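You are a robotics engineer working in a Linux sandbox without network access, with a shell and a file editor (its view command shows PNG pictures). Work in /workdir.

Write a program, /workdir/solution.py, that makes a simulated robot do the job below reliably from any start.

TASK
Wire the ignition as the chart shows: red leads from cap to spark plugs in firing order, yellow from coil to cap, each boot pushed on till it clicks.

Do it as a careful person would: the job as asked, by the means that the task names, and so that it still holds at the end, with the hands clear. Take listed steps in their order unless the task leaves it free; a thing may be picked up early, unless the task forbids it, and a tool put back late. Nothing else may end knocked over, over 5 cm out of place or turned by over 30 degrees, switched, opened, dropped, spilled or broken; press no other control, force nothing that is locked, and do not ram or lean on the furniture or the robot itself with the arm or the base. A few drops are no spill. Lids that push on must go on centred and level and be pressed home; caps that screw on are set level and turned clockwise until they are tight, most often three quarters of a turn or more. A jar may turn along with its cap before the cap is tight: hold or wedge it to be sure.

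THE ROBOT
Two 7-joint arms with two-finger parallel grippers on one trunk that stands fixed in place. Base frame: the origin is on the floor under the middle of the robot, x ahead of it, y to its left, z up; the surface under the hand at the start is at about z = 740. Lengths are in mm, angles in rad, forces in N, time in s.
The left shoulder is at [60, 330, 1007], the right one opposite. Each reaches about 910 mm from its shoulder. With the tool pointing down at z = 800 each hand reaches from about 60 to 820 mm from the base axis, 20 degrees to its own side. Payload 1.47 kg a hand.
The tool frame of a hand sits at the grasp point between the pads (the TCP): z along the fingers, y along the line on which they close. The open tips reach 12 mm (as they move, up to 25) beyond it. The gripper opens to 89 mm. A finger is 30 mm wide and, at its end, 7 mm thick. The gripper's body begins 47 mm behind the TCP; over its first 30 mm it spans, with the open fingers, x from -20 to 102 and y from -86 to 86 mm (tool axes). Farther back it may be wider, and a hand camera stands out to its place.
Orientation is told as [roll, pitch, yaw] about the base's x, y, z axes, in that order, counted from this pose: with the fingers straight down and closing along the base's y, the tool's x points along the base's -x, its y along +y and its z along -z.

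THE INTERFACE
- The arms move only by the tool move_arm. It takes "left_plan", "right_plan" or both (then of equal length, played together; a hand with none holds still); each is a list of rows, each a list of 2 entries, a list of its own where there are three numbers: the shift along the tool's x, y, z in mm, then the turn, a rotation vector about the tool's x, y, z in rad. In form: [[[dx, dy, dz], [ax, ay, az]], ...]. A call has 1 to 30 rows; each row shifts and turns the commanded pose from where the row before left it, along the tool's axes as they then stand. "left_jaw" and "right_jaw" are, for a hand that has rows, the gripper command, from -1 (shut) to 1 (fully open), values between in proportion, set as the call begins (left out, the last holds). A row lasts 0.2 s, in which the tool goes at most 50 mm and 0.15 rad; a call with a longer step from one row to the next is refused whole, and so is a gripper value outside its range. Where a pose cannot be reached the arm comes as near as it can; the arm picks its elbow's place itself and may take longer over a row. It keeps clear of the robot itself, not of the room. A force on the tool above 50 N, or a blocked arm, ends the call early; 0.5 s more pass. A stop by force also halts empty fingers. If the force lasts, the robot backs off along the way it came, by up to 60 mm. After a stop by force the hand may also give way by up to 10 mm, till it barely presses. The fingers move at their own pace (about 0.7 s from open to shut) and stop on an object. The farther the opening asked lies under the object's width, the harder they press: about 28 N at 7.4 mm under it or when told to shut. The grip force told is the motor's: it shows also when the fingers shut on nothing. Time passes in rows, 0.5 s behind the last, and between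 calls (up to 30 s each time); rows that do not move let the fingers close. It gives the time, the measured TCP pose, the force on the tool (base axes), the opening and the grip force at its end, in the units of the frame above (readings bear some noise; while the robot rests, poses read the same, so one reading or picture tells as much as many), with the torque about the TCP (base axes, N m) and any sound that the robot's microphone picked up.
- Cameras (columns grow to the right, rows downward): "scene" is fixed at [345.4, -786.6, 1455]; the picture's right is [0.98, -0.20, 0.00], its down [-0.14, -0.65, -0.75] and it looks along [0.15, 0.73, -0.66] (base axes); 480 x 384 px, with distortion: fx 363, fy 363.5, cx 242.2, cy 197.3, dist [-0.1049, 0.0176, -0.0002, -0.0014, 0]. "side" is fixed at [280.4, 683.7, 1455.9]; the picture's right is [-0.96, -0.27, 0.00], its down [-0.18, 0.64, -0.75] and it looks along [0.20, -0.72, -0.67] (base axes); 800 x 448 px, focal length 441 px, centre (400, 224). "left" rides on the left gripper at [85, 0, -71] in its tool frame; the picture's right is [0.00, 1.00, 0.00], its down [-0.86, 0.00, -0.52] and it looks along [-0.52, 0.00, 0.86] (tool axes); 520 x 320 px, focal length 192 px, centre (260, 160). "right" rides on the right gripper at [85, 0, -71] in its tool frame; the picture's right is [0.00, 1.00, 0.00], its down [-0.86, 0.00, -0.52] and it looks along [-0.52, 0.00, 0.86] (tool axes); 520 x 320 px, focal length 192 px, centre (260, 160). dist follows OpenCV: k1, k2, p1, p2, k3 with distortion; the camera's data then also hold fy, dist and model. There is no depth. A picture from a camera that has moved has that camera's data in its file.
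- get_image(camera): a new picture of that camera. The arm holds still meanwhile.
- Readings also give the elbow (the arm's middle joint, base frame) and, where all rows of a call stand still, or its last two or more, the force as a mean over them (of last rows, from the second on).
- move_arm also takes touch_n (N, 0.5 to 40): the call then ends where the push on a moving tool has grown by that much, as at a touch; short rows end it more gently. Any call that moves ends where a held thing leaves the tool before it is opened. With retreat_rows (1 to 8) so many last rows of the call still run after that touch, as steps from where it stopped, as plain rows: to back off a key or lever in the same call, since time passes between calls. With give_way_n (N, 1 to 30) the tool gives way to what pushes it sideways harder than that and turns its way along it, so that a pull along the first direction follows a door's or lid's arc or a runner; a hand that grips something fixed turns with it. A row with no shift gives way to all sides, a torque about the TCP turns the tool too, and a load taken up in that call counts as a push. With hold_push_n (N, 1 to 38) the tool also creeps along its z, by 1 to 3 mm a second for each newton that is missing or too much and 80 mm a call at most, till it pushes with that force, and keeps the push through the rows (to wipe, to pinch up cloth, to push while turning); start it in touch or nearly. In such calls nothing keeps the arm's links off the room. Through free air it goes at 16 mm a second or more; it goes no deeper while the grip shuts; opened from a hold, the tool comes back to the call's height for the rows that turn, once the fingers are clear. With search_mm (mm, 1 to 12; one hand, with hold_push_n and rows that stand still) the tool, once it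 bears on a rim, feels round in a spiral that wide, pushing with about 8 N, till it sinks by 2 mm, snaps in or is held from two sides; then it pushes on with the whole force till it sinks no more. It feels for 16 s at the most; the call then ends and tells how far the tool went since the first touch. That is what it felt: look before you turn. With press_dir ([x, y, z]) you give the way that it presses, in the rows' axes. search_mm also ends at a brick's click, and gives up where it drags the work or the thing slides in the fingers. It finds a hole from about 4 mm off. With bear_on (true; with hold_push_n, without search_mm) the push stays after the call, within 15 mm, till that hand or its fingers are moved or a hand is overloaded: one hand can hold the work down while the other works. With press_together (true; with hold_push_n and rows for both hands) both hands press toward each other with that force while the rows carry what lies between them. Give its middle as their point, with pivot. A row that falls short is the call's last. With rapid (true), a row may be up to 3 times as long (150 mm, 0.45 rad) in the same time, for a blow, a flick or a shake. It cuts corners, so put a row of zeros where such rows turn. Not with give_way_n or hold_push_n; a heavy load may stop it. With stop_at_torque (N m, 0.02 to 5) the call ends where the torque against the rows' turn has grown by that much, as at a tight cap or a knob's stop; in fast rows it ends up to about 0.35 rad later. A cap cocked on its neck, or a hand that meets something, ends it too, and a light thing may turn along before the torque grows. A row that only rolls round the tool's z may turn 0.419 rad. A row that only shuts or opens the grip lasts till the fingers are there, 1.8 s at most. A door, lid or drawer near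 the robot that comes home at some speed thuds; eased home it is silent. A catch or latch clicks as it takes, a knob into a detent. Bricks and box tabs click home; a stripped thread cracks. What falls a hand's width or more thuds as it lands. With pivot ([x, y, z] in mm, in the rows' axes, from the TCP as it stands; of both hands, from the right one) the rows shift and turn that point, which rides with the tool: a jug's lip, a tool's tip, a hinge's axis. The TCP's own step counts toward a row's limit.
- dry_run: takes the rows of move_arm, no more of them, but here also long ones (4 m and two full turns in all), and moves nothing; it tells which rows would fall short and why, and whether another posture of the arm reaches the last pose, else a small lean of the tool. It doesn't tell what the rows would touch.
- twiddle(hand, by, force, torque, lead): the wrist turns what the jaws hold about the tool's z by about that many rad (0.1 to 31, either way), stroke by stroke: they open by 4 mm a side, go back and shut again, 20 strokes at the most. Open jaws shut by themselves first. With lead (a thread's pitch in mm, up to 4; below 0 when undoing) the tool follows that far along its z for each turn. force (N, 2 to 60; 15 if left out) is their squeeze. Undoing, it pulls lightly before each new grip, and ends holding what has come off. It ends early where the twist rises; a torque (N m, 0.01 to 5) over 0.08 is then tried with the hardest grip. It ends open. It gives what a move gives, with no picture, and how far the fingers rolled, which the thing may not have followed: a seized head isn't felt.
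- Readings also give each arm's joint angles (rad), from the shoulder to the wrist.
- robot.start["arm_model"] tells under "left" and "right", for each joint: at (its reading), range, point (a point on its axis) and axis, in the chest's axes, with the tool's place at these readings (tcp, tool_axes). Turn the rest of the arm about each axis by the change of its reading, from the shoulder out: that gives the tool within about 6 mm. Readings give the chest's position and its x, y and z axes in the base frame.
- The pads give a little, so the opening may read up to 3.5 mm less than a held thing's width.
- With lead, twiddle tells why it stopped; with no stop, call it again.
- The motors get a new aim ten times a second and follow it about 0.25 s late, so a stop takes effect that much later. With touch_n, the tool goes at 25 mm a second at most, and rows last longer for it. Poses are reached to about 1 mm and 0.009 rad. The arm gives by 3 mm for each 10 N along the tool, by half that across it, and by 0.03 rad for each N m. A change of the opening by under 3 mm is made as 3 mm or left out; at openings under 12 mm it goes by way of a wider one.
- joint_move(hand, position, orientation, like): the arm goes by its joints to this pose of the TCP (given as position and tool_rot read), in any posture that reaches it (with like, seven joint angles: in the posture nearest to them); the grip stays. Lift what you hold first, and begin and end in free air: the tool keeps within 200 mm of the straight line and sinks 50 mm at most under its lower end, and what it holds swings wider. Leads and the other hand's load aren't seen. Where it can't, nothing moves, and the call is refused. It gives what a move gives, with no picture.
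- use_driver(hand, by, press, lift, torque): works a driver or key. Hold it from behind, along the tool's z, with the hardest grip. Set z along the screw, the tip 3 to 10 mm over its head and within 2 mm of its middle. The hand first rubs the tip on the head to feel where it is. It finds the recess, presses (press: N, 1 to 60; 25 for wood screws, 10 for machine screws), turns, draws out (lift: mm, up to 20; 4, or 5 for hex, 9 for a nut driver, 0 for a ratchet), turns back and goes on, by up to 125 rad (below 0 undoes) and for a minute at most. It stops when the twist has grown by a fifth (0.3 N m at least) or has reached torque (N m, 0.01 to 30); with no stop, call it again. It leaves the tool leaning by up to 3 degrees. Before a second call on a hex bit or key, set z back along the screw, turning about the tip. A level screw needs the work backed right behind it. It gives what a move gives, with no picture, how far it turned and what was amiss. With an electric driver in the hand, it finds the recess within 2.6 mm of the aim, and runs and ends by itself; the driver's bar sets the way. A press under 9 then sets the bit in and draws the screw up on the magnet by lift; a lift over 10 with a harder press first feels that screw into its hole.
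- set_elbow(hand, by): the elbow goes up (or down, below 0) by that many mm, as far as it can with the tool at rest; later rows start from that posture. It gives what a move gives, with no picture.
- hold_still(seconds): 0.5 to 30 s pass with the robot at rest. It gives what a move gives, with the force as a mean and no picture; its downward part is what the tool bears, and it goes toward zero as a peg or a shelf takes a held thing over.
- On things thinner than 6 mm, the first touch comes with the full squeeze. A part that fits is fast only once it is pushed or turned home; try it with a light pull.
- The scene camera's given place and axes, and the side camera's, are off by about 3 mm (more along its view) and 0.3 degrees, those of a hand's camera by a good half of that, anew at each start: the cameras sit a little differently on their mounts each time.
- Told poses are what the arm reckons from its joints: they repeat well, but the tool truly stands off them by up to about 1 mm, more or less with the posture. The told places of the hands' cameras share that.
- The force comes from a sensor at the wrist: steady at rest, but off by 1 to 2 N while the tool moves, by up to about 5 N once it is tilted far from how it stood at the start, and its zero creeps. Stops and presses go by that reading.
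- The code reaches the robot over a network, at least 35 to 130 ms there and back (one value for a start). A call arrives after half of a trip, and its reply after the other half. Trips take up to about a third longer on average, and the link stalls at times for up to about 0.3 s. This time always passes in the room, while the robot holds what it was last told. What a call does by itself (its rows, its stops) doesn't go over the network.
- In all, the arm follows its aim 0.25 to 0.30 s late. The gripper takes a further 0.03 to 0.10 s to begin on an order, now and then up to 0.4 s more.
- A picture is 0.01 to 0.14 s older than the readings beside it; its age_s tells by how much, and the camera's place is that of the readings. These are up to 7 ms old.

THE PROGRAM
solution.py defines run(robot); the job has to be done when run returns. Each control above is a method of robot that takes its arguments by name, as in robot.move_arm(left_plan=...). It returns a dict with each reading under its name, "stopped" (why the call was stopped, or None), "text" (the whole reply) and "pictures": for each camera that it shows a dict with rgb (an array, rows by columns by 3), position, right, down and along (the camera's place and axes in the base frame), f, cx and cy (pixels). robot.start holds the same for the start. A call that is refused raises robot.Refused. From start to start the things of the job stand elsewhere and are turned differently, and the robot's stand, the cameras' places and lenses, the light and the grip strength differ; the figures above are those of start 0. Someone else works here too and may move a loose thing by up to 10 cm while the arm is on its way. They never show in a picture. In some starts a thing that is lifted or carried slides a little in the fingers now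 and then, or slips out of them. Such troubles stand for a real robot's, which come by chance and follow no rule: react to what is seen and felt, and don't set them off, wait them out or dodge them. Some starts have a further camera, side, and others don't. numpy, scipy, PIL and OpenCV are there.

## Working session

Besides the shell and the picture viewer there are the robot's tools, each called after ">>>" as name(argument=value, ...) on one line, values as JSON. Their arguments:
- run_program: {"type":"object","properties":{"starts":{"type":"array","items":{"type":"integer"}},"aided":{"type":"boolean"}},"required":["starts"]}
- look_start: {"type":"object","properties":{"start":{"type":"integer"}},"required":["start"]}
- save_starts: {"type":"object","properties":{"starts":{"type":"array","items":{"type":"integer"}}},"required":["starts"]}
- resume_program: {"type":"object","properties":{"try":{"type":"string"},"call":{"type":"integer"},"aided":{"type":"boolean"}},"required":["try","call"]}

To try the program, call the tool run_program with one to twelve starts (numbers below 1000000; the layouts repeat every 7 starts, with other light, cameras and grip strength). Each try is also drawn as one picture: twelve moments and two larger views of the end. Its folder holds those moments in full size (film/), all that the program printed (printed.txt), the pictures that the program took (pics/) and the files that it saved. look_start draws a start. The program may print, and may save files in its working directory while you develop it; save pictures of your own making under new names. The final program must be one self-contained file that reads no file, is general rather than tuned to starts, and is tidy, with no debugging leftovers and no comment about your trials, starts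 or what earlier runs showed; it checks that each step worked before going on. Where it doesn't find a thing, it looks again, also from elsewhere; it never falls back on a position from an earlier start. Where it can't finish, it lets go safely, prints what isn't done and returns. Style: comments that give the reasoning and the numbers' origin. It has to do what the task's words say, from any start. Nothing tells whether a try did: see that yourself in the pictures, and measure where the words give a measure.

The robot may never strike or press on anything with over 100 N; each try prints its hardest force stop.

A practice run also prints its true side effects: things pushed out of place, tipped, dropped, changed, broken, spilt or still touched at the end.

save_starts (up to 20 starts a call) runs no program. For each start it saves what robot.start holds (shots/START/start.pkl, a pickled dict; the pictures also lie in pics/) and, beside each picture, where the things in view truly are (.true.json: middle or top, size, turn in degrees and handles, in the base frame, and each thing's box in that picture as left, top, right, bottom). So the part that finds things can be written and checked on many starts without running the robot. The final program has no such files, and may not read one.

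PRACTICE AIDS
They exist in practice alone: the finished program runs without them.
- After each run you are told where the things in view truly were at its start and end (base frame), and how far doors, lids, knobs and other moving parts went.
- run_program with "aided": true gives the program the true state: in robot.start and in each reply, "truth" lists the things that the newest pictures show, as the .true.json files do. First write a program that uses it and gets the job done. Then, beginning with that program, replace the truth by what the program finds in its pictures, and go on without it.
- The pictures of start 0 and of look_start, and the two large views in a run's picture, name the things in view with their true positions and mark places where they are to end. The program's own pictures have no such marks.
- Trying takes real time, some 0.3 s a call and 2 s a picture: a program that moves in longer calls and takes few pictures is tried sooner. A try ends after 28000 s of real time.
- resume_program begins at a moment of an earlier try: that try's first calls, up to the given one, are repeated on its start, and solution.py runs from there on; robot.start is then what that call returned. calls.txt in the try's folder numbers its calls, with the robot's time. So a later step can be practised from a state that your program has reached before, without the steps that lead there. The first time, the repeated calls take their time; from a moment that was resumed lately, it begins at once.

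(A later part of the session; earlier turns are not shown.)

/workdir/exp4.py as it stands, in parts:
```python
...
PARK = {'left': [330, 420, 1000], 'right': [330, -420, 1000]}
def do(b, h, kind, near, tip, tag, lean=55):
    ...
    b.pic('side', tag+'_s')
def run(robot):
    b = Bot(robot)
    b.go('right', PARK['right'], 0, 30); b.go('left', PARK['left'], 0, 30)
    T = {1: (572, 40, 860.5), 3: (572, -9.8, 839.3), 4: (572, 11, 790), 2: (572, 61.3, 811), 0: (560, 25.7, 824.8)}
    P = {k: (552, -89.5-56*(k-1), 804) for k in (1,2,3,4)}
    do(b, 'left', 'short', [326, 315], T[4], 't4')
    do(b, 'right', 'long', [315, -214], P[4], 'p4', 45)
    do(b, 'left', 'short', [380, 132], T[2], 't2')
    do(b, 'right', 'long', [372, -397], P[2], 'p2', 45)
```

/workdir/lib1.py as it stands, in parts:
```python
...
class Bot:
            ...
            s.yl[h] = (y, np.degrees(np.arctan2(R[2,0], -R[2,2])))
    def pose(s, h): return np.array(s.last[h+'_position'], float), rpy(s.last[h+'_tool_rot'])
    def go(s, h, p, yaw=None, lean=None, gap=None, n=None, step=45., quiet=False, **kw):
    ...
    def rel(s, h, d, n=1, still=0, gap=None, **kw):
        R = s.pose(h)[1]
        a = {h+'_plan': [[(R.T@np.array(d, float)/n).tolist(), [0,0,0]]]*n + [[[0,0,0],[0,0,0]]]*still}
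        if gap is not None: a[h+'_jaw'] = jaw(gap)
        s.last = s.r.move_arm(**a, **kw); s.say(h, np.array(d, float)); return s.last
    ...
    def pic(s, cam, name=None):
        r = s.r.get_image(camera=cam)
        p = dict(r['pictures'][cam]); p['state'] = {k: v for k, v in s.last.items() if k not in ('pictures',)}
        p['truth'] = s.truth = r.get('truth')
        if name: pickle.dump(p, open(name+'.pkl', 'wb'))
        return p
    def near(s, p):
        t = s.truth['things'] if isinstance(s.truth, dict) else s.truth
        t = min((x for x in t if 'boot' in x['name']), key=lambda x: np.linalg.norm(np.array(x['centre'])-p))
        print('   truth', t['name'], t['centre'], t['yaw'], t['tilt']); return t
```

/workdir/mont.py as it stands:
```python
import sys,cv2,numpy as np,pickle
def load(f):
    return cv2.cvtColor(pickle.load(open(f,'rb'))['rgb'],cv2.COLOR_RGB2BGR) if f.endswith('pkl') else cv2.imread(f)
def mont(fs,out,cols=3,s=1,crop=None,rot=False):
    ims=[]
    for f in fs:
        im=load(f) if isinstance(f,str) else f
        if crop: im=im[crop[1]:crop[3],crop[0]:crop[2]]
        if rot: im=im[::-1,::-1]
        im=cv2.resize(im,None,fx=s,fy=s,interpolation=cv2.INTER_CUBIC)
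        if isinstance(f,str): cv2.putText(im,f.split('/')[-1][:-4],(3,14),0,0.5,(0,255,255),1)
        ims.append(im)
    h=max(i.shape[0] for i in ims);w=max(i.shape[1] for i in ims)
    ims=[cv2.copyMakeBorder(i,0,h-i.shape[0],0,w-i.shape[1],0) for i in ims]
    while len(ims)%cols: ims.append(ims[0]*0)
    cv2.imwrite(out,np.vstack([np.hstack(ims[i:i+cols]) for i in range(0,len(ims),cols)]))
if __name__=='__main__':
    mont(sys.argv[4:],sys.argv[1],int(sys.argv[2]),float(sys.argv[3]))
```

```bash
cd /workdir; d=runs/005_start0; head -32 $d/printed.txt | sed 's/stopped in row.*tool got/STOP/' | cut -c1-200; python3 -c "
from mont import *
d='$d/'
mont([load(d+k+'_s.pkl')[90:448,240:640] for k in ('t4','p4','t2','p2')],'v/m.png',4,1)
mont([d+k+'.pkl' for k in ('t4_pre','p4_pre','p4_in','t2_pre','p2_pre','p2_out')],'v/m2.png',3,1)"
```

```text
r [ 330. -420. 1000.] -> [ 329.6 -420.   999.7] re [-0.1 -0.1 -0.1]  F [-0.2, -0.2, -0.2] T [0.04, -0.05, 0.02] gap 88.8 0.0 t 5.6 
l [ 330.  420. 1000.] -> [330.1 420.  999.5] re [ 0.1 -0.1  0.3]  F [-0.5, -0.1, 0.1] T [-0.01, 0.0, 0.01] gap 88.8 0.0 t 11.3 
BOOT short [326. 315. 750.] [0. 1. 0.] 87.13759477388825
l [325.  295.6 768.3] -> [324.4 296.  768.7] re [ 0.2 -0.   0.1]  F [-0.4, 1.1, -0.4] T [-0.05, 0.04, -0.04] gap 34.0 0.1 t 17.8 
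[-1.031, -0.984, 1.95, 2.621, 0.279, 0.881, 2.014]
l [0. 0. 0.] -> [324.4 296.  768.7] re [ 0.2 -0.   0.1]  F [-0.3, 1.1, -0.5] T [-0.04, 0.03, -0.04] gap 13.2 27.9 t 18.9 
[-1.012, -0.951, 1.815, 2.508, -0.206, -0.185, 1.41]
l [518.5  11.  808.8] -> [518.6  10.8 809.5] re [ 0.1 -0.1  0.3]  F [0.6, 0.5, 0.1] T [-0.05, 0.16, -0.02] gap 16.8 28.4 t 25.8 
   truth short boot [537.0, 11.0, 790.0] 88.0 90
l [65.  0.  0.] -> [552.1  11.  807.8] re [ 0.1  0.7 -0.1] STOP F [-1.7, 0.7, -1.4] T [-0.08, 0.24, -0.06] gap 19.2 27.5 t 28.3 {'heard': 'snap'}
   truth short boot [570.0, 11.0, 789.0] 86.0 90
l [-3.  0.  0.] -> [552.   11.1 807.8] re [ 0.2  0.3 -0.1]  F [5.0, -1.3, -6.3] T [-0.07, 0.22, -0.05] gap 19.2 27.8 t 29.2 
l [0. 0. 0.] -> [552.   10.9 807.9] re [0.1 0.3 0. ]  F [0.1, 0.5, 0.2] T [-0.07, 0.12, -0.05] gap 30.0 0.2 t 31.0 
l [-35.   0.  35.] -> [514.3  11.8 844.8] re [-0.   0.2  0.3]  F [0.6, 0.2, 0.0] T [-0.03, 0.15, -0.01] gap 30.0 0.1 t 32.1 
   truth short boot [570.0, 11.0, 789.0] 87.0 90
BOOT long [ 301. -286.  749.] [ 0.3 -0.9  0. ] -71.56505117707799
r [ 296.7 -273.   769.9] -> [ 296.7 -273.8  769.8] re [ 0.   0.3 -0. ]  F [0.1, -0.5, 0.1] T [0.04, -0.01, 0.07] gap 33.6 0.0 t 41.9 
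[-0.67, -0.848, 1.792, 2.859, 0.368, 0.677, 1.862]
r [0. 0. 0.] -> [ 296.7 -273.7  769.8] re [ 0.   0.3 -0. ]  F [0.0, -0.6, 0.4] T [0.07, 0.0, 0.07] gap 17.6 27.9 t 42.9 
[0.799, -0.201, -0.7, 2.695, -2.431, 0.253, 2.436]
r [ 495.3 -257.5  824.9] -> [ 495.9 -258.2  824.5] re [0.2 0.  0.2]  F [0.0, -0.3, 0.1] T [0.02, 0.01, 0.01] gap 17.6 27.8 t 50.6 
   truth long boot [509.0, -258.0, 803.0] -93.0 90
r [65.  0.  0.] -> [ 547.2 -257.4  822.7] re [-0.1  0.8  0.1] STOP F [-1.5, -0.6, -2.7] T [0.04, 0.09, 0.04] gap 17.6 28.1 t 54.1 {'heard': 'snap'}
   truth long boot [560.0, -258.0, 802.0] -96.0 91
r [-3.  0.  0.] -> [ 546.9 -257.4  822.8] re [0.1 0.  0.3]  F [4.1, -0.2, -8.7] T [0.03, 0.18, 0.04] gap 17.6 27.9 t 54.9 
r [0. 0. 0.] -> [ 547.1 -257.4  823.1] re [0.1 0.1 0.3]  F [0.0, -0.7, 0.1] T [0.07, -0.01, 0.07] gap 30.0 0.0 t 56.7 
r [-35.   0.  35.] -> [ 509.5 -257.6  860.2] re [0.1 0.1 0.3]  F [-0.1, -0.5, 0.0] T [0.04, -0.03, 0.04] gap 30.0 0.2 t 57.9 
   truth long boot [560.0, -258.0, 802.0] -93.0 90
BOOT short [380. 132. 750.] [0. 1. 0.] 87.13759477388825
l [379.  112.6 768.3] -> [379.  112.9 768.5] re [-0.1  0.3 -0. ]  F [-0.6, 1.2, -0.3] T [-0.07, 0.02, -0.07] gap 34.0 0.0 t 67.6 
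[-1.243, -1.155, 2.035, 1.937, 0.302, 1.326, 2.082]
l [0. 0. 0.] -> [379.1 112.8 768.4] re [ 0.1 -0.2  0. ]  F [-0.4, 0.8, -0.6] T [-0.02, 0.03, -0.05] gap 13.2 28.3 t 68.6 
```

View /workdir/v/m.png

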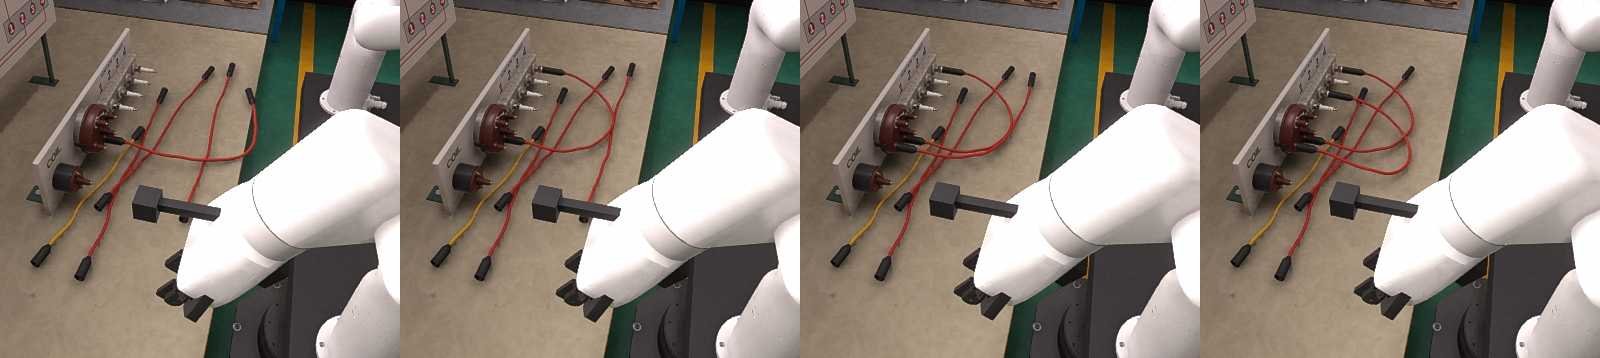

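View /workdir/v/m2.png

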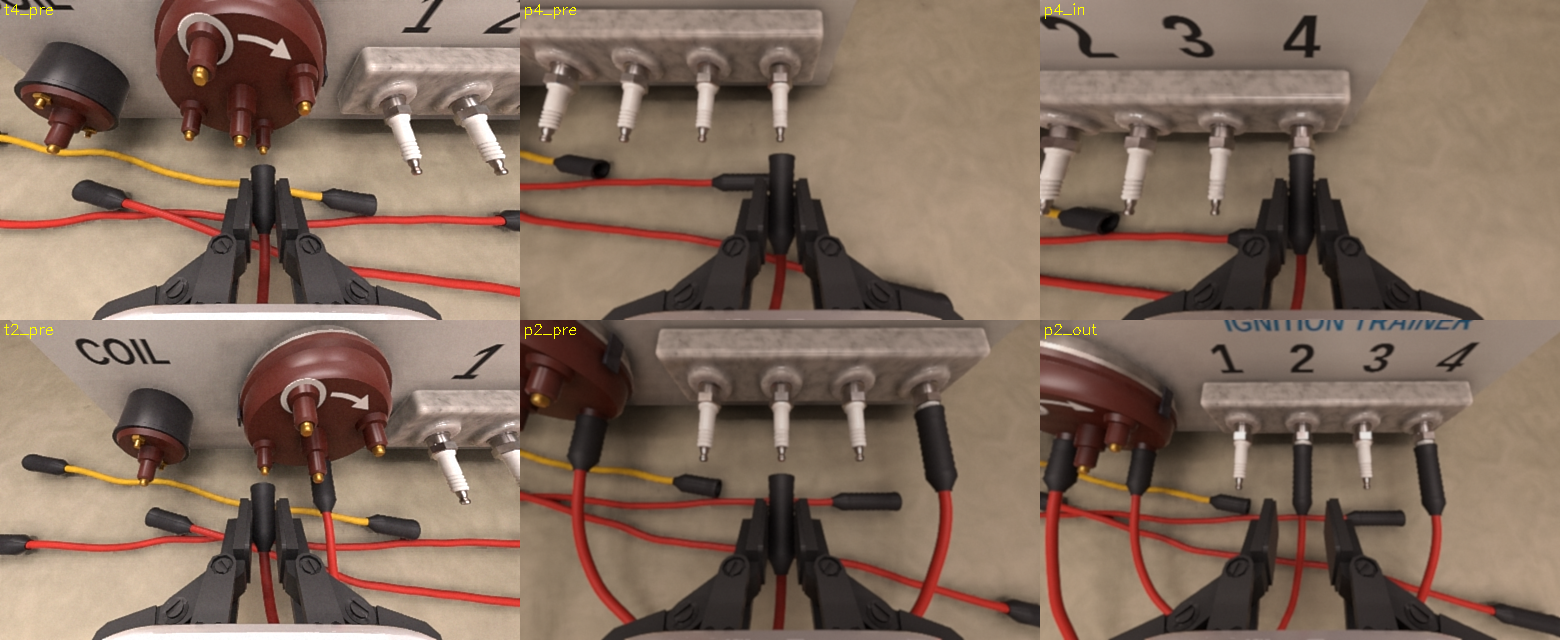

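```bash
cd /workdir; python3 - <<'E'
s=open('exp4.py').read()
s=s[:s.index('def run')]+'''def run(robot):
    b = Bot(robot)
    T = {1: (572, 40, 860.5), 3: (572, -9.8, 839.3), 4: (572, 11, 790), 2: (572, 61.3, 811), 0: (560, 25.7, 824.8)}
    P = {k: (552, -89.5-56*(k-1), 804) for k in (1,2,3,4)}
    do(b, 'right', 'long', [432, -364], np.array(P[3])+[0,3.5,0], 'p3', 45)
    do(b, 'left', 'short', [500, 130], np.array(T[3])+[0,0,3.5], 't3')
    b.go('left', [420, 0, 1100], 0, 0); b.pic('left', 'top')
    b.go('left', PARK['left'], 0, 30)
    b.go('right', [480, -257.5, 880], 0, 45, gap=30); b.go('right', [547, -257.5, 823], step=15); b.rel('right', [0,0,0], gap=0)
    for k in range(12): b.rel('right', [-2.5,0,0.8], still=1)
    b.pic('right', 'pulled'); b.near(b.pose('right')[0])
'''
open('exp5.py','w').write(s)
E
cat lib1.py exp5.py > solution.py
```

```text
(no output)
```

>>> resume_program(try="005_start0", call=86, aided=true)

```text
start 0: the program ran to its end; ended at 181 s after 61 calls; force stops 0; side effects: ig lead0 b is still touched; picture: runs/006_start0/film.png
truly, at the start (base frame, mm): red plug lead middle [321.0, 55.0, 745.0]; short boot middle [326.0, 315.0, 750.0], turned 179.0 degrees; long boot middle [315.0, -214.0, 749.0], turned -1.0 degrees; red plug lead middle [376.0, -128.0, 745.0]; short boot middle [380.0, 132.0, 750.0], turned 179.0 degrees; long boot middle [372.0, -397.0, 749.0], turned -1.0 degrees; red plug lead middle [530.0, 45.0, 745.0]; short boot middle [528.0, 305.0, 750.0], turned 179.0 degrees; long boot middle [529.0, -225.0, 749.0], turned 0.0 degrees; red plug lead middle [489.0, -101.0, 745.0]; short boot middle [549.0, 151.0, 750.0], turned -29.0 degrees; long boot middle [432.0, -364.0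, 749.0], turned 168.0 degrees; yellow coil lead middle [579.0, 119.0, 745.0]; short boot middle [613.0, 301.0, 750.0], turned -9.0 degrees; short boot middle [546.0, -63.0, 750.0], turned 167.0 degrees
truly, at the end (base frame, mm): red plug lead middle [431.0, -121.0, 776.0]; short boot middle [570.0, 11.0, 789.0], turned 78.0 degrees; long boot middle [532.0, -259.0, 809.0], turned -54.0 degrees; red plug lead middle [435.0, -33.0, 773.0]; short boot middle [568.0, 60.0, 809.0], turned -47.0 degrees; long boot middle [560.0, -146.0, 801.0], turned -96.0 degrees; red plug lead middle [530.0, 45.0, 745.0]; short boot middle [528.0, 305.0, 750.0], turned 178.0 degrees; long boot middle [529.0, -224.0, 749.0], turned 0.0 degrees; red plug lead middle [422.0, -73.0, 765.0]; short boot middle [529.0, 90.0, 756.0], turned -61.0 degrees; long boot middle [560.0, -201.0, 802.0], turned -96.0 degrees; yellow coil lead middle [579.0, 119.0, 745.0]; short boot middle [613.0, 301.0, 750.0], turned -9.0 degrees; short boot middle [546.0, -63.0, 750.0], turned 167.0 degrees
.3, 0.5, 0.3] T [-0.07, 0.15, -0.04] gap 30.0 0.0 t 153.2 
l [-35.   0.  35.] -> [494.3  -8.9 896.4] re [ 0.3 -0.2  0.1]  F [0.9, 0.1, 0.2] T [-0.03, 0.18, 0.01] gap 30.0 0.1 t 154.4 
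   truth short boot [570.0, 11.0, 789.0] 78.0 91
l [ 420.    0. 1100.] -> [ 420.3   -0.6 1101.4] re [ 0.1 -0.2 -0. ]  F [-0.6, -0.4, 0.3] T [0.04, -0.1, -0.01] gap 30.0 0.2 t 160.7 
l [ 330.  420. 1000.] -> [ 330.9  421.8 1000.2] re [ 0.   0.2 -0.1]  F [-0.1, 0.1, 0.5] T [-0.02, 0.06, 0.0] gap 30.0 0.0 t 164.1 
r [ 480.  -257.5  880. ] -> [ 480.  -257.1  879.9] re [-0.2 -0.   0.1]  F [-0.1, -0.6, -0.1] T [0.05, -0.03, 0.04] gap 30.0 0.1 t 166.6 
r [ 547.  -257.5  823. ] -> [ 547.5 -258.8  822.8] re [-0.   0.1  0. ]  F [-0.1, -0.5, 0.6] T [0.05, 0.04, 0.05] gap 30.0 0.0 t 168.3 
r [0. 0. 0.] -> [ 547.1 -257.8  822.9] re [-0.2  0.1  0.1]  F [-0.3, 2.0, 0.3] T [0.08, 0.01, 0.09] gap 17.6 28.2 t 169.5 
r [-2.5  0.   0.8] -> [ 547.  -257.8  822.9] re [-0.2 -0.   0.1]  F [5.6, 1.3, 0.5] T [0.1, 0.06, 0.11] gap 17.6 27.6 t 170.5 
r [-2.5  0.   0.8] -> [ 545.4 -257.9  823.4] re [-0.2 -0.   0.1]  F [8.9, 1.9, -2.2] T [0.09, 0.0, 0.1] gap 17.6 27.4 t 171.4 
r [-2.5  0.   0.8] -> [ 543.5 -258.   823.9] re [-0.1 -0.1  0.1]  F [9.7, 1.7, -3.3] T [0.09, -0.03, 0.11] gap 17.6 28.1 t 172.4 
r [-2.5  0.   0.8] -> [ 541.4 -258.1  824.3] re [-0.1 -0.1  0.1]  F [10.2, 1.5, -2.5] T [0.09, 0.0, 0.1] gap 17.6 28.0 t 173.4 
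r [-2.5  0.   0.8] -> [ 535.  -258.2  825. ] re [-0.   0.4  0.1]  F [2.6, 1.5, -6.0] T [0.1, 0.11, 0.13] gap 17.6 28.3 t 174.3 
r [-2.5  0.   0.8] -> [ 533.3 -258.3  825.7] re [-0.   0.4  0.1]  F [3.0, 1.7, -6.0] T [0.08, 0.12, 0.11] gap 17.6 28.4 t 175.3 
r [-2.5  0.   0.8] -> [ 529.3 -258.5  826.8] re [-0.1  0.5  0.1]  F [-0.6, 1.1, -5.7] T [0.07, 0.18, 0.08] gap 17.6 28.4 t 176.3 {'heard': 'pop'}
r [-2.5  0.   0.8] -> [ 528.9 -258.2  829.2] re [-0.1  0.1 -0. ]  F [2.1, 1.1, -5.7] T [0.09, 0.11, 0.1] gap 17.6 27.9 t 177.2 
r [-2.5  0.   0.8] -> [ 526.3 -258.2  829.3] re [-0.1  0.1 -0. ]  F [2.5, 0.8, -5.9] T [0.07, 0.11, 0.09] gap 17.6 28.1 t 178.2 
r [-2.5  0.   0.8] -> [ 523.6 -258.2  830.1] re [-0.1  0.1 -0. ]  F [2.1, 0.1, -4.6] T [0.1, 0.09, 0.1] gap 17.6 27.7 t 179.2 
r [-2.5  0.   0.8] -> [ 521.  -258.3  830.7] re [ 0.   0.3 -0. ]  F [2.5, 1.1, -5.9] T [0.08, 0.12, 0.09] gap 17.6 27.4 t 180.1 
r [-2.5  0.   0.8] -> [ 518.6 -258.4  831.3] re [-0.1  0.3  0.1]  F [2.3, 0.8, -5.9] T [0.07, 0.14, 0.07] gap 17.6 28.1 t 181.1 
   truth long boot [532.0, -259.0, 809.0] -54.0 80
```

```bash
cd /workdir; d=runs/006_start0; head -24 $d/printed.txt | sed 's/stopped in row.*tool got/STOP/' | cut -c1-200; python3 -c "
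from mont import *
d='$d/'
mont([load(d+k+'_s.pkl')[90:410,240:760] for k in ('p3',)]+[d+k+'.pkl' for k in ('p3_pre','t3_pre','top')],'v/m.png',2,1.4)"
```

```text
BOOT long [ 432. -364.  749.] [-0.2 -1.   0. ] -104.03624346792648
r [ 435.3 -350.7  769.9] -> [ 435.7 -351.2  770. ] re [-0.3 -0.2 -0.1]  F [0.4, -0.2, 0.1] T [0.02, 0.02, 0.02] gap 34.0 0.2 t 116.6 
[-0.178, 0.44, 0.485, 2.244, -0.916, 1.232, 2.786]
r [0. 0. 0.] -> [ 435.6 -351.2  770. ] re [-0.3 -0.2 -0.1]  F [0.5, -0.1, 0.1] T [0.0, 0.03, 0.01] gap 17.6 28.1 t 117.8 
[-0.201, -0.12, 0.513, 2.634, -2.281, 0.227, 2.562]
r [ 495.3 -198.   824.9] -> [ 495.3 -198.3  825.4] re [0.3 0.1 0.1]  F [0.1, -0.6, -0.2] T [0.05, -0.03, 0.04] gap 17.6 28.1 t 124.8 
   truth long boot [508.0, -198.0, 804.0] -88.0 90
r [65.  0.  0.] -> [ 548.  -200.9  822.6] re [0.6 1.6 0.2] STOP F [-1.5, -0.3, 0.2] T [-0.03, 0.07, 0.04] gap 18.0 27.9 t 128.5 {'heard': 'snap'}
   truth long boot [560.0, -201.0, 801.0] -99.0 92
r [-3.  0.  0.] -> [ 547.9 -200.9  822.6] re [0.7 1.4 0.2]  F [3.1, -0.1, -2.1] T [0.03, 0.0, 0.06] gap 18.0 28.0 t 129.3 
r [0. 0. 0.] -> [ 546.  -200.6  822.6] re [0.7 1.4 0.2]  F [-0.1, -0.9, 0.2] T [0.09, 0.0, 0.09] gap 30.0 0.0 t 130.3 
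r [-35.   0.  35.] -> [ 510.5 -200.8  857.1] re [0.7 1.4 0.2]  F [-0.4, -0.5, 0.1] T [0.04, -0.04, 0.04] gap 30.0 0.1 t 131.5 
   truth long boot [560.0, -201.0, 801.0] -99.0 92
BOOT short [568. 154. 750.] [0.8 0.6 0. ] 39.0938588862295
l [552.9 141.7 768.3] -> [550.4 146.1 769.2] re [1.8 1.5 1.9]  F [-0.2, 4.7, -2.2] T [-0.18, -0.14, -0.34] gap 33.6 0.0 t 141.9 
[-1.45, -1.028, 2.044, 2.267, -0.314, 0.216, 1.916]
l [0. 0. 0.] -> [550.1 146.  767.1] re [1.3 1.1 1.3]  F [-1.7, 2.0, 3.9] T [0.0, 0.09, -0.04] gap 13.2 28.1 t 143.4 
[-1.011, -0.904, 1.759, 2.429, -0.536, -0.103, 1.674]
l [518.5  -9.8 861.6] -> [518.9  -9.4 862.4] re [ 0.2  0.1 -0.1]  F [0.4, 0.7, 0.3] T [-0.05, 0.15, -0.05] gap 19.2 27.6 t 149.5 
   truth short boot [537.0, -9.0, 842.0] -134.0 60
l [65.  0.  0.] -> [532.1 -10.2 861.4] re [ 0.1  0.6 -0.3] STOP F [-1.2, 1.0, 0.7] T [-0.04, 0.13, -0.02] gap 19.2 28.2 t 151.4 
   truth short boot [549.0, -10.0, 842.0] -126.0 67
l [-3.  0.  0.] -> [530.1  -9.6 862.1] re [ 0.1  0.1 -0.2]  F [0.5, 0.4, 0.1] T [-0.04, 0.16, -0.02] gap 19.2 28.0 t 152.2 
l [0. 0. 0.] -> [529.4  -9.2 862.6] re [ 0.3 -0.2  0.1]  F [0.3, 0.5, 0.3] T [-0.07, 0.15, -0.04] gap 30.0 0.0 t 153.2 
```

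View /workdir/v/m.png

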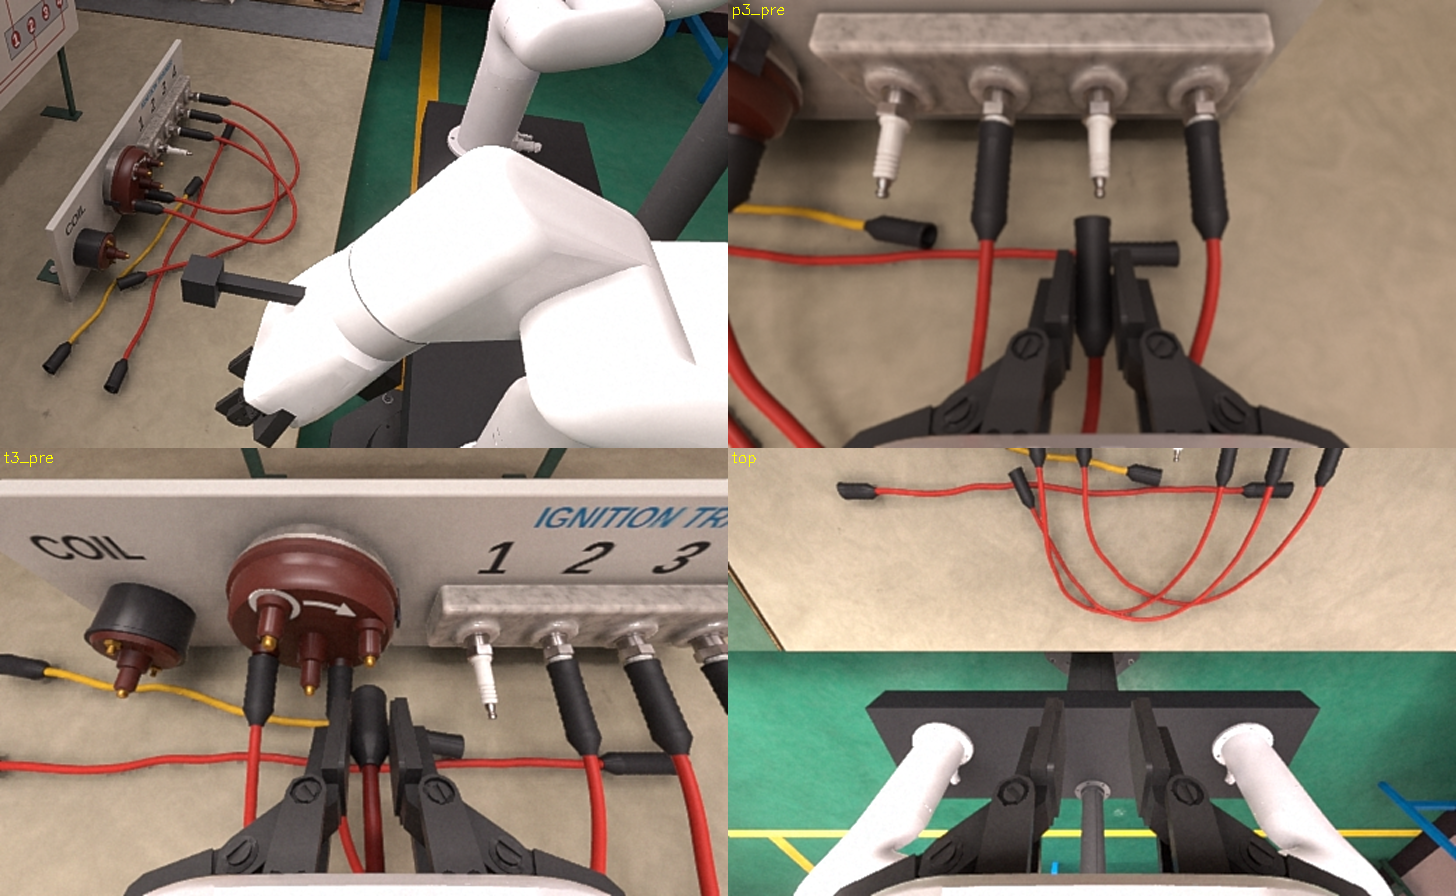

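```bash
cd /workdir; cat > exp6.py <<'E'
def run(robot):
    b = Bot(robot)
    b.go('right', [370, -170, 1090], 0, 20); b.go('left', [370, 170, 1090], 0, 20)
    print(b.last['left_joint angles'], b.last['right_joint angles'])
    b.pic('left', 'sl'); b.pic('right', 'sr')
    b.go('left', [480, 430, 850], 0, 50, gap=32); b.pic('left', 'cl')
    b.go('right', [480, -480, 850], 0, 50, gap=32); b.pic('right', 'cr')
    b.go('left', [450, 80, 900], 0, 45); b.pic('left', 'pl')
    b.go('left', [450, 350, 1000], 0, 45)
    b.go('right', [450, -150, 900], 0, 45); b.pic('right', 'pr')
    b.go('right', [400, -150, 1080], 60, 40, gap=88.8)
    b.go('left', [450, 0, 850], -90, 90)
    b.pic('right', 'h0'); b.pic('side', 'hs0')
    b.rel('left', [0,0,0], gap=19); b.pic('right', 'h1')
    b.rel('left', [0,0,0], gap=32)
    b.last = robot.move_arm(left_plan=[[[0,0,0],[0,0,np.pi/12]]]*6); b.pic('right', 'h2'); b.pic('side', 'hs2')
E
cat lib1.py exp6.py > solution.py
```

```text
(no output)
```

>>> run_program(starts=[3])

```text
start 3: the program ran to its end; ended at 37 s after 23 calls; force stops 0; side effects: none; picture: runs/007_start3/film.png
truly, at the start (base frame, mm): red plug lead middle [319.0, 9.0, 745.0]; short boot middle [317.0, 269.0, 750.0], turned -180.0 degrees; long boot middle [321.0, -260.0, 749.0], turned 1.0 degrees; red plug lead middle [375.0, -91.0, 745.0]; short boot middle [384.0, 169.0, 750.0], turned 178.0 degrees; long boot middle [367.0, -360.0, 749.0], turned -2.0 degrees; red plug lead middle [562.0, -98.0, 745.0]; short boot middle [571.0, 162.0, 750.0], turned 178.0 degrees; long boot middle [552.0, -367.0, 749.0], turned -4.0 degrees; red plug lead middle [461.0, -13.0, 745.0]; short boot middle [463.0, 247.0, 750.0], turned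 180.0 degrees; long boot middle [461.0, -282.0, 749.0], turned 0.0 degrees; yellow coil lead middle [529.0, -76.0, 745.0]; short boot middle [516.0, 109.0, 750.0], turned 7.0 degrees; short boot middle [537.0, -261.0, 750.0], turned 5.0 degrees
truly, at the end (base frame, mm): red plug lead middle [319.0, 9.0, 745.0]; short boot middle [317.0, 269.0, 750.0], turned -180.0 degrees; long boot middle [321.0, -260.0, 749.0], turned 1.0 degrees; red plug lead middle [375.0, -91.0, 745.0]; short boot middle [384.0, 169.0, 750.0], turned 178.0 degrees; long boot middle [367.0, -360.0, 749.0], turned -2.0 degrees; red plug lead middle [562.0, -98.0, 745.0]; short boot middle [571.0, 162.0, 750.0], turned 178.0 degrees; long boot middle [552.0, -367.0, 749.0], turned -4.0 degrees; red plug lead middle [461.0, -13.0, 745.0]; short boot middle [463.0, 247.0, 750.0], turned 180.0 degrees; long boot middle [461.0, -282.0, 749.0], turned 0.0 degrees; yellow coil lead middle [529.0, -76.0, 745.0]; short boot middle [516.0, 109.0, 750.0], turned 7.0 degrees; short boot middle [537.0, -261.0, 750.0], turned 5.0 degrees
r [ 370. -170. 1090.] -> [ 370.4 -170.3 1089.9] re [-0.2 -0.1 -0. ]  F [-0.4, -0.3, -0.2] T [0.08, -0.09, 0.04] gap 88.8 0.0 t 5.5 
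l [ 370.  170. 1090.] -> [ 370.1  169.5 1090.6] re [-0.1 -0.1 -0.1]  F [-0.6, 0.0, -0.1] T [-0.01, -0.09, -0.01] gap 88.8 0.0 t 11.0 
[0.325, -0.707, 0.192, 2.386, -0.044, 1.143, 0.503] [0.576, -0.691, 0.01, 2.386, -0.197, 1.157, 0.634]
l [480. 430. 850.] -> [478.2 429.3 848.4] re [0.  0.5 0.3]  F [-2.2, -0.3, -0.5] T [0.01, -0.25, 0.02] gap 31.5 0.2 t 13.8 
r [ 480. -480.  850.] -> [ 477.8 -481.4  850.7] re [0.2 0.2 0.1]  F [0.3, 0.0, -0.2] T [0.09, -0.06, 0.06] gap 31.5 0.0 t 16.7 
l [450.  80. 900.] -> [448.6  80.1 899.4] re [ 0.  -0.4 -0.1]  F [-2.2, -0.6, -0.1] T [0.04, -0.24, 0.06] gap 31.5 0.0 t 19.2 
l [ 450.  350. 1000.] -> [450.4 350.6 999.6] re [ 0.2  0.1 -0.1]  F [-1.9, -0.4, -0.4] T [0.01, -0.23, 0.03] gap 31.5 0.0 t 21.4 
r [ 450. -150.  900.] -> [ 450.9 -150.   899.4] re [ 0.1 -0.2  0. ]  F [-0.7, -0.5, -0.4] T [0.15, -0.18, 0.12] gap 31.5 0.0 t 23.8 
r [ 400. -150. 1080.] -> [ 401.2 -149.4 1080.6] re [-0.2  0.   0.1]  F [0.0, -0.8, -0.6] T [0.15, -0.01, 0.05] gap 88.8 0.1 t 26.2 
l [450.   0. 850.] -> [451.1   0.  851.3] re [ 0.2 -0.2 -0.1]  F [-0.4, -0.3, 1.1] T [0.1, 0.02, 0.09] gap 31.5 0.0 t 29.8 
l [0. 0. 0.] -> [450.7   0.3 851. ] re [-0.  -0.1 -0.1]  F [-0.5, -0.2, 1.0] T [0.1, 0.02, 0.12] gap 18.8 0.2 t 31.2 
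l [0. 0. 0.] -> [450.7   0.3 851. ] re [-0.1 -0.1 -0.1]  F [-0.5, -0.3, 1.0] T [0.09, 0.02, 0.12] gap 31.5 0.2 t 32.4
```

```bash
cd /workdir; d=runs/007_start3; python3 mont.py v/m.png 3 1 $d/{sl,sr,cl,pl,pr,cr}.pkl; cat > geo.py <<'E'
from mont import *
from scipy.spatial.transform import Rotation as Rot
def proj(p,X):
    X=X-p['position'];w=X@p['along']
    return (X@p['right'])/w*p['f']+p['cx']-.5,(X@p['down'])/w*p['f']+p['cy']-.5
def toolview(f,h,ax,s=2.5):
    p=pickle.load(open(f,'rb'));st=p['state'];R=Rot.from_euler('xyz',st[h+'_tool_rot']).as_matrix()@np.diag([-1.,1,-1])
    Z,A=np.meshgrid(np.arange(-260,40,1/s),np.arange(-110,120,1/s))
    X=np.array(st[h+'_position'])+Z[...,None]*R[:,2]+A[...,None]*R[:,ax]
    u,v=proj(p,X);im=cv2.remap(p['rgb'][...,::-1].copy(),u.astype('f4'),v.astype('f4'),cv2.INTER_CUBIC)
    im=(255*(im/255.)**.7).astype('u1')
    for z in range(-260,40,20):
        cv2.line(im,(int((z+260)*s),0),(int((z+260)*s),999),(0,200,0),1);cv2.putText(im,str(z),(int((z+260)*s),12),0,.4,(255,0,0))
    for a in range(-100,120,20):
        cv2.line(im,(0,int((a+110)*s)),(999,int((a+110)*s)),(0,200,0),1);cv2.putText(im,str(a),(0,int((a+110)*s)),0,.4,(255,0,0))
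    print(R.T@(p['position']-st[h+'_position']))
    return im
if __name__=='__main__':
    d='runs/007_start3/'
    mont([toolview(d+'h1.pkl','left',1),toolview(d+'h2.pkl','left',0)],'v/m2.png',2)
E
python3 geo.py
```

```text
[338.58040052  38.89966178 132.3250494 ]
[  36.11353222 -337.15942127  132.47066634]
```

View /workdir/v/m.png

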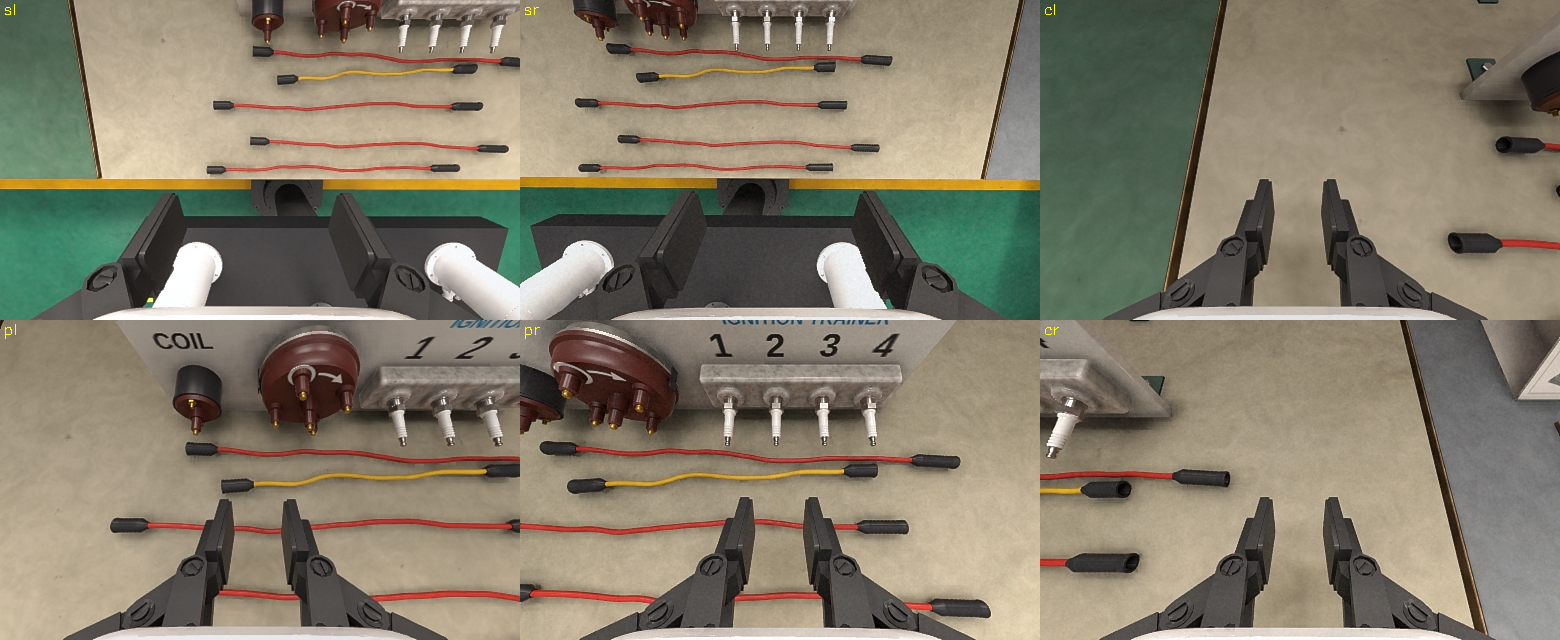

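View /workdir/v/m2.png

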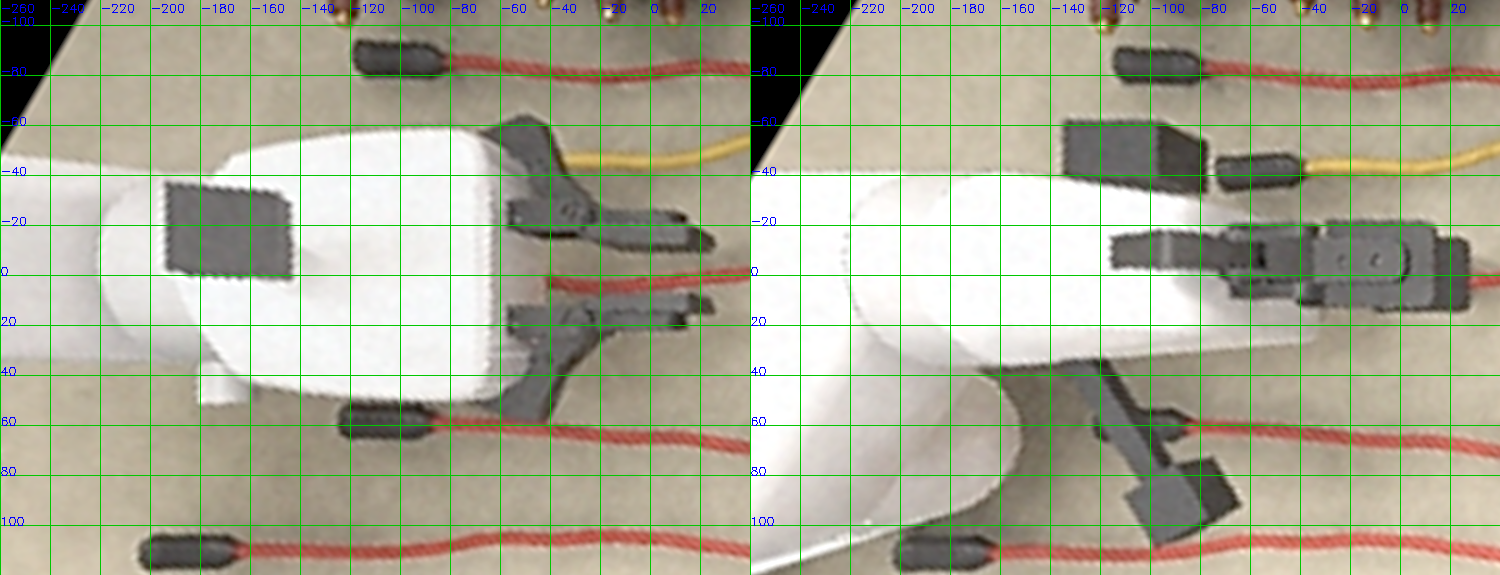

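```bash
cd /workdir; cat > exp7.py <<'E'
def run(robot):
    b = Bot(robot)
    for h, s in (('left', 1), ('right', -1)):
        b.go(h, [370, 170*s, 1090], 0, 42, quiet=True)
    for h, s in (('left', 1), ('right', -1)):
        b.pic(h, 'first_'+h)
        b.go(h, [370, 170*s, 1090], 0, 23, quiet=True)
    for h in ('left', 'right'): b.pic(h, 'survey_'+h)
    b.go('right', [350, -400, 1000], 0, 30, gap=32, quiet=True)
    b.go('left', [455, 90, 915], 0, 45, gap=32, quiet=True); b.pic('left', 'p0_left')
    b.go('left', [470, 10, 850], 0, 60, quiet=True); b.pic('left', 'p1_left')
    b.go('left', [350, 400, 1000], 0, 30, quiet=True)
    b.go('right', [455, -90, 915], 0, 45, quiet=True); b.pic('right', 'p0_right')
    b.go('right', [470, -170, 850], 0, 60, quiet=True); b.pic('right', 'p1_right')
    for rows in ([[[0,0,-50],[0,0,0]]], [[[0,0,50],[0,0,0]], [[400,0,500],[0,0,0]]], [[[0,0,0],[0,0,3.0]], [[0,0,0],[0,0,2.0]]]):
        r = robot.dry_run(right_plan=rows); print({k: v for k, v in r.items()})
E
cat lib1.py exp7.py > solution.py
```

```text
(no output)
```

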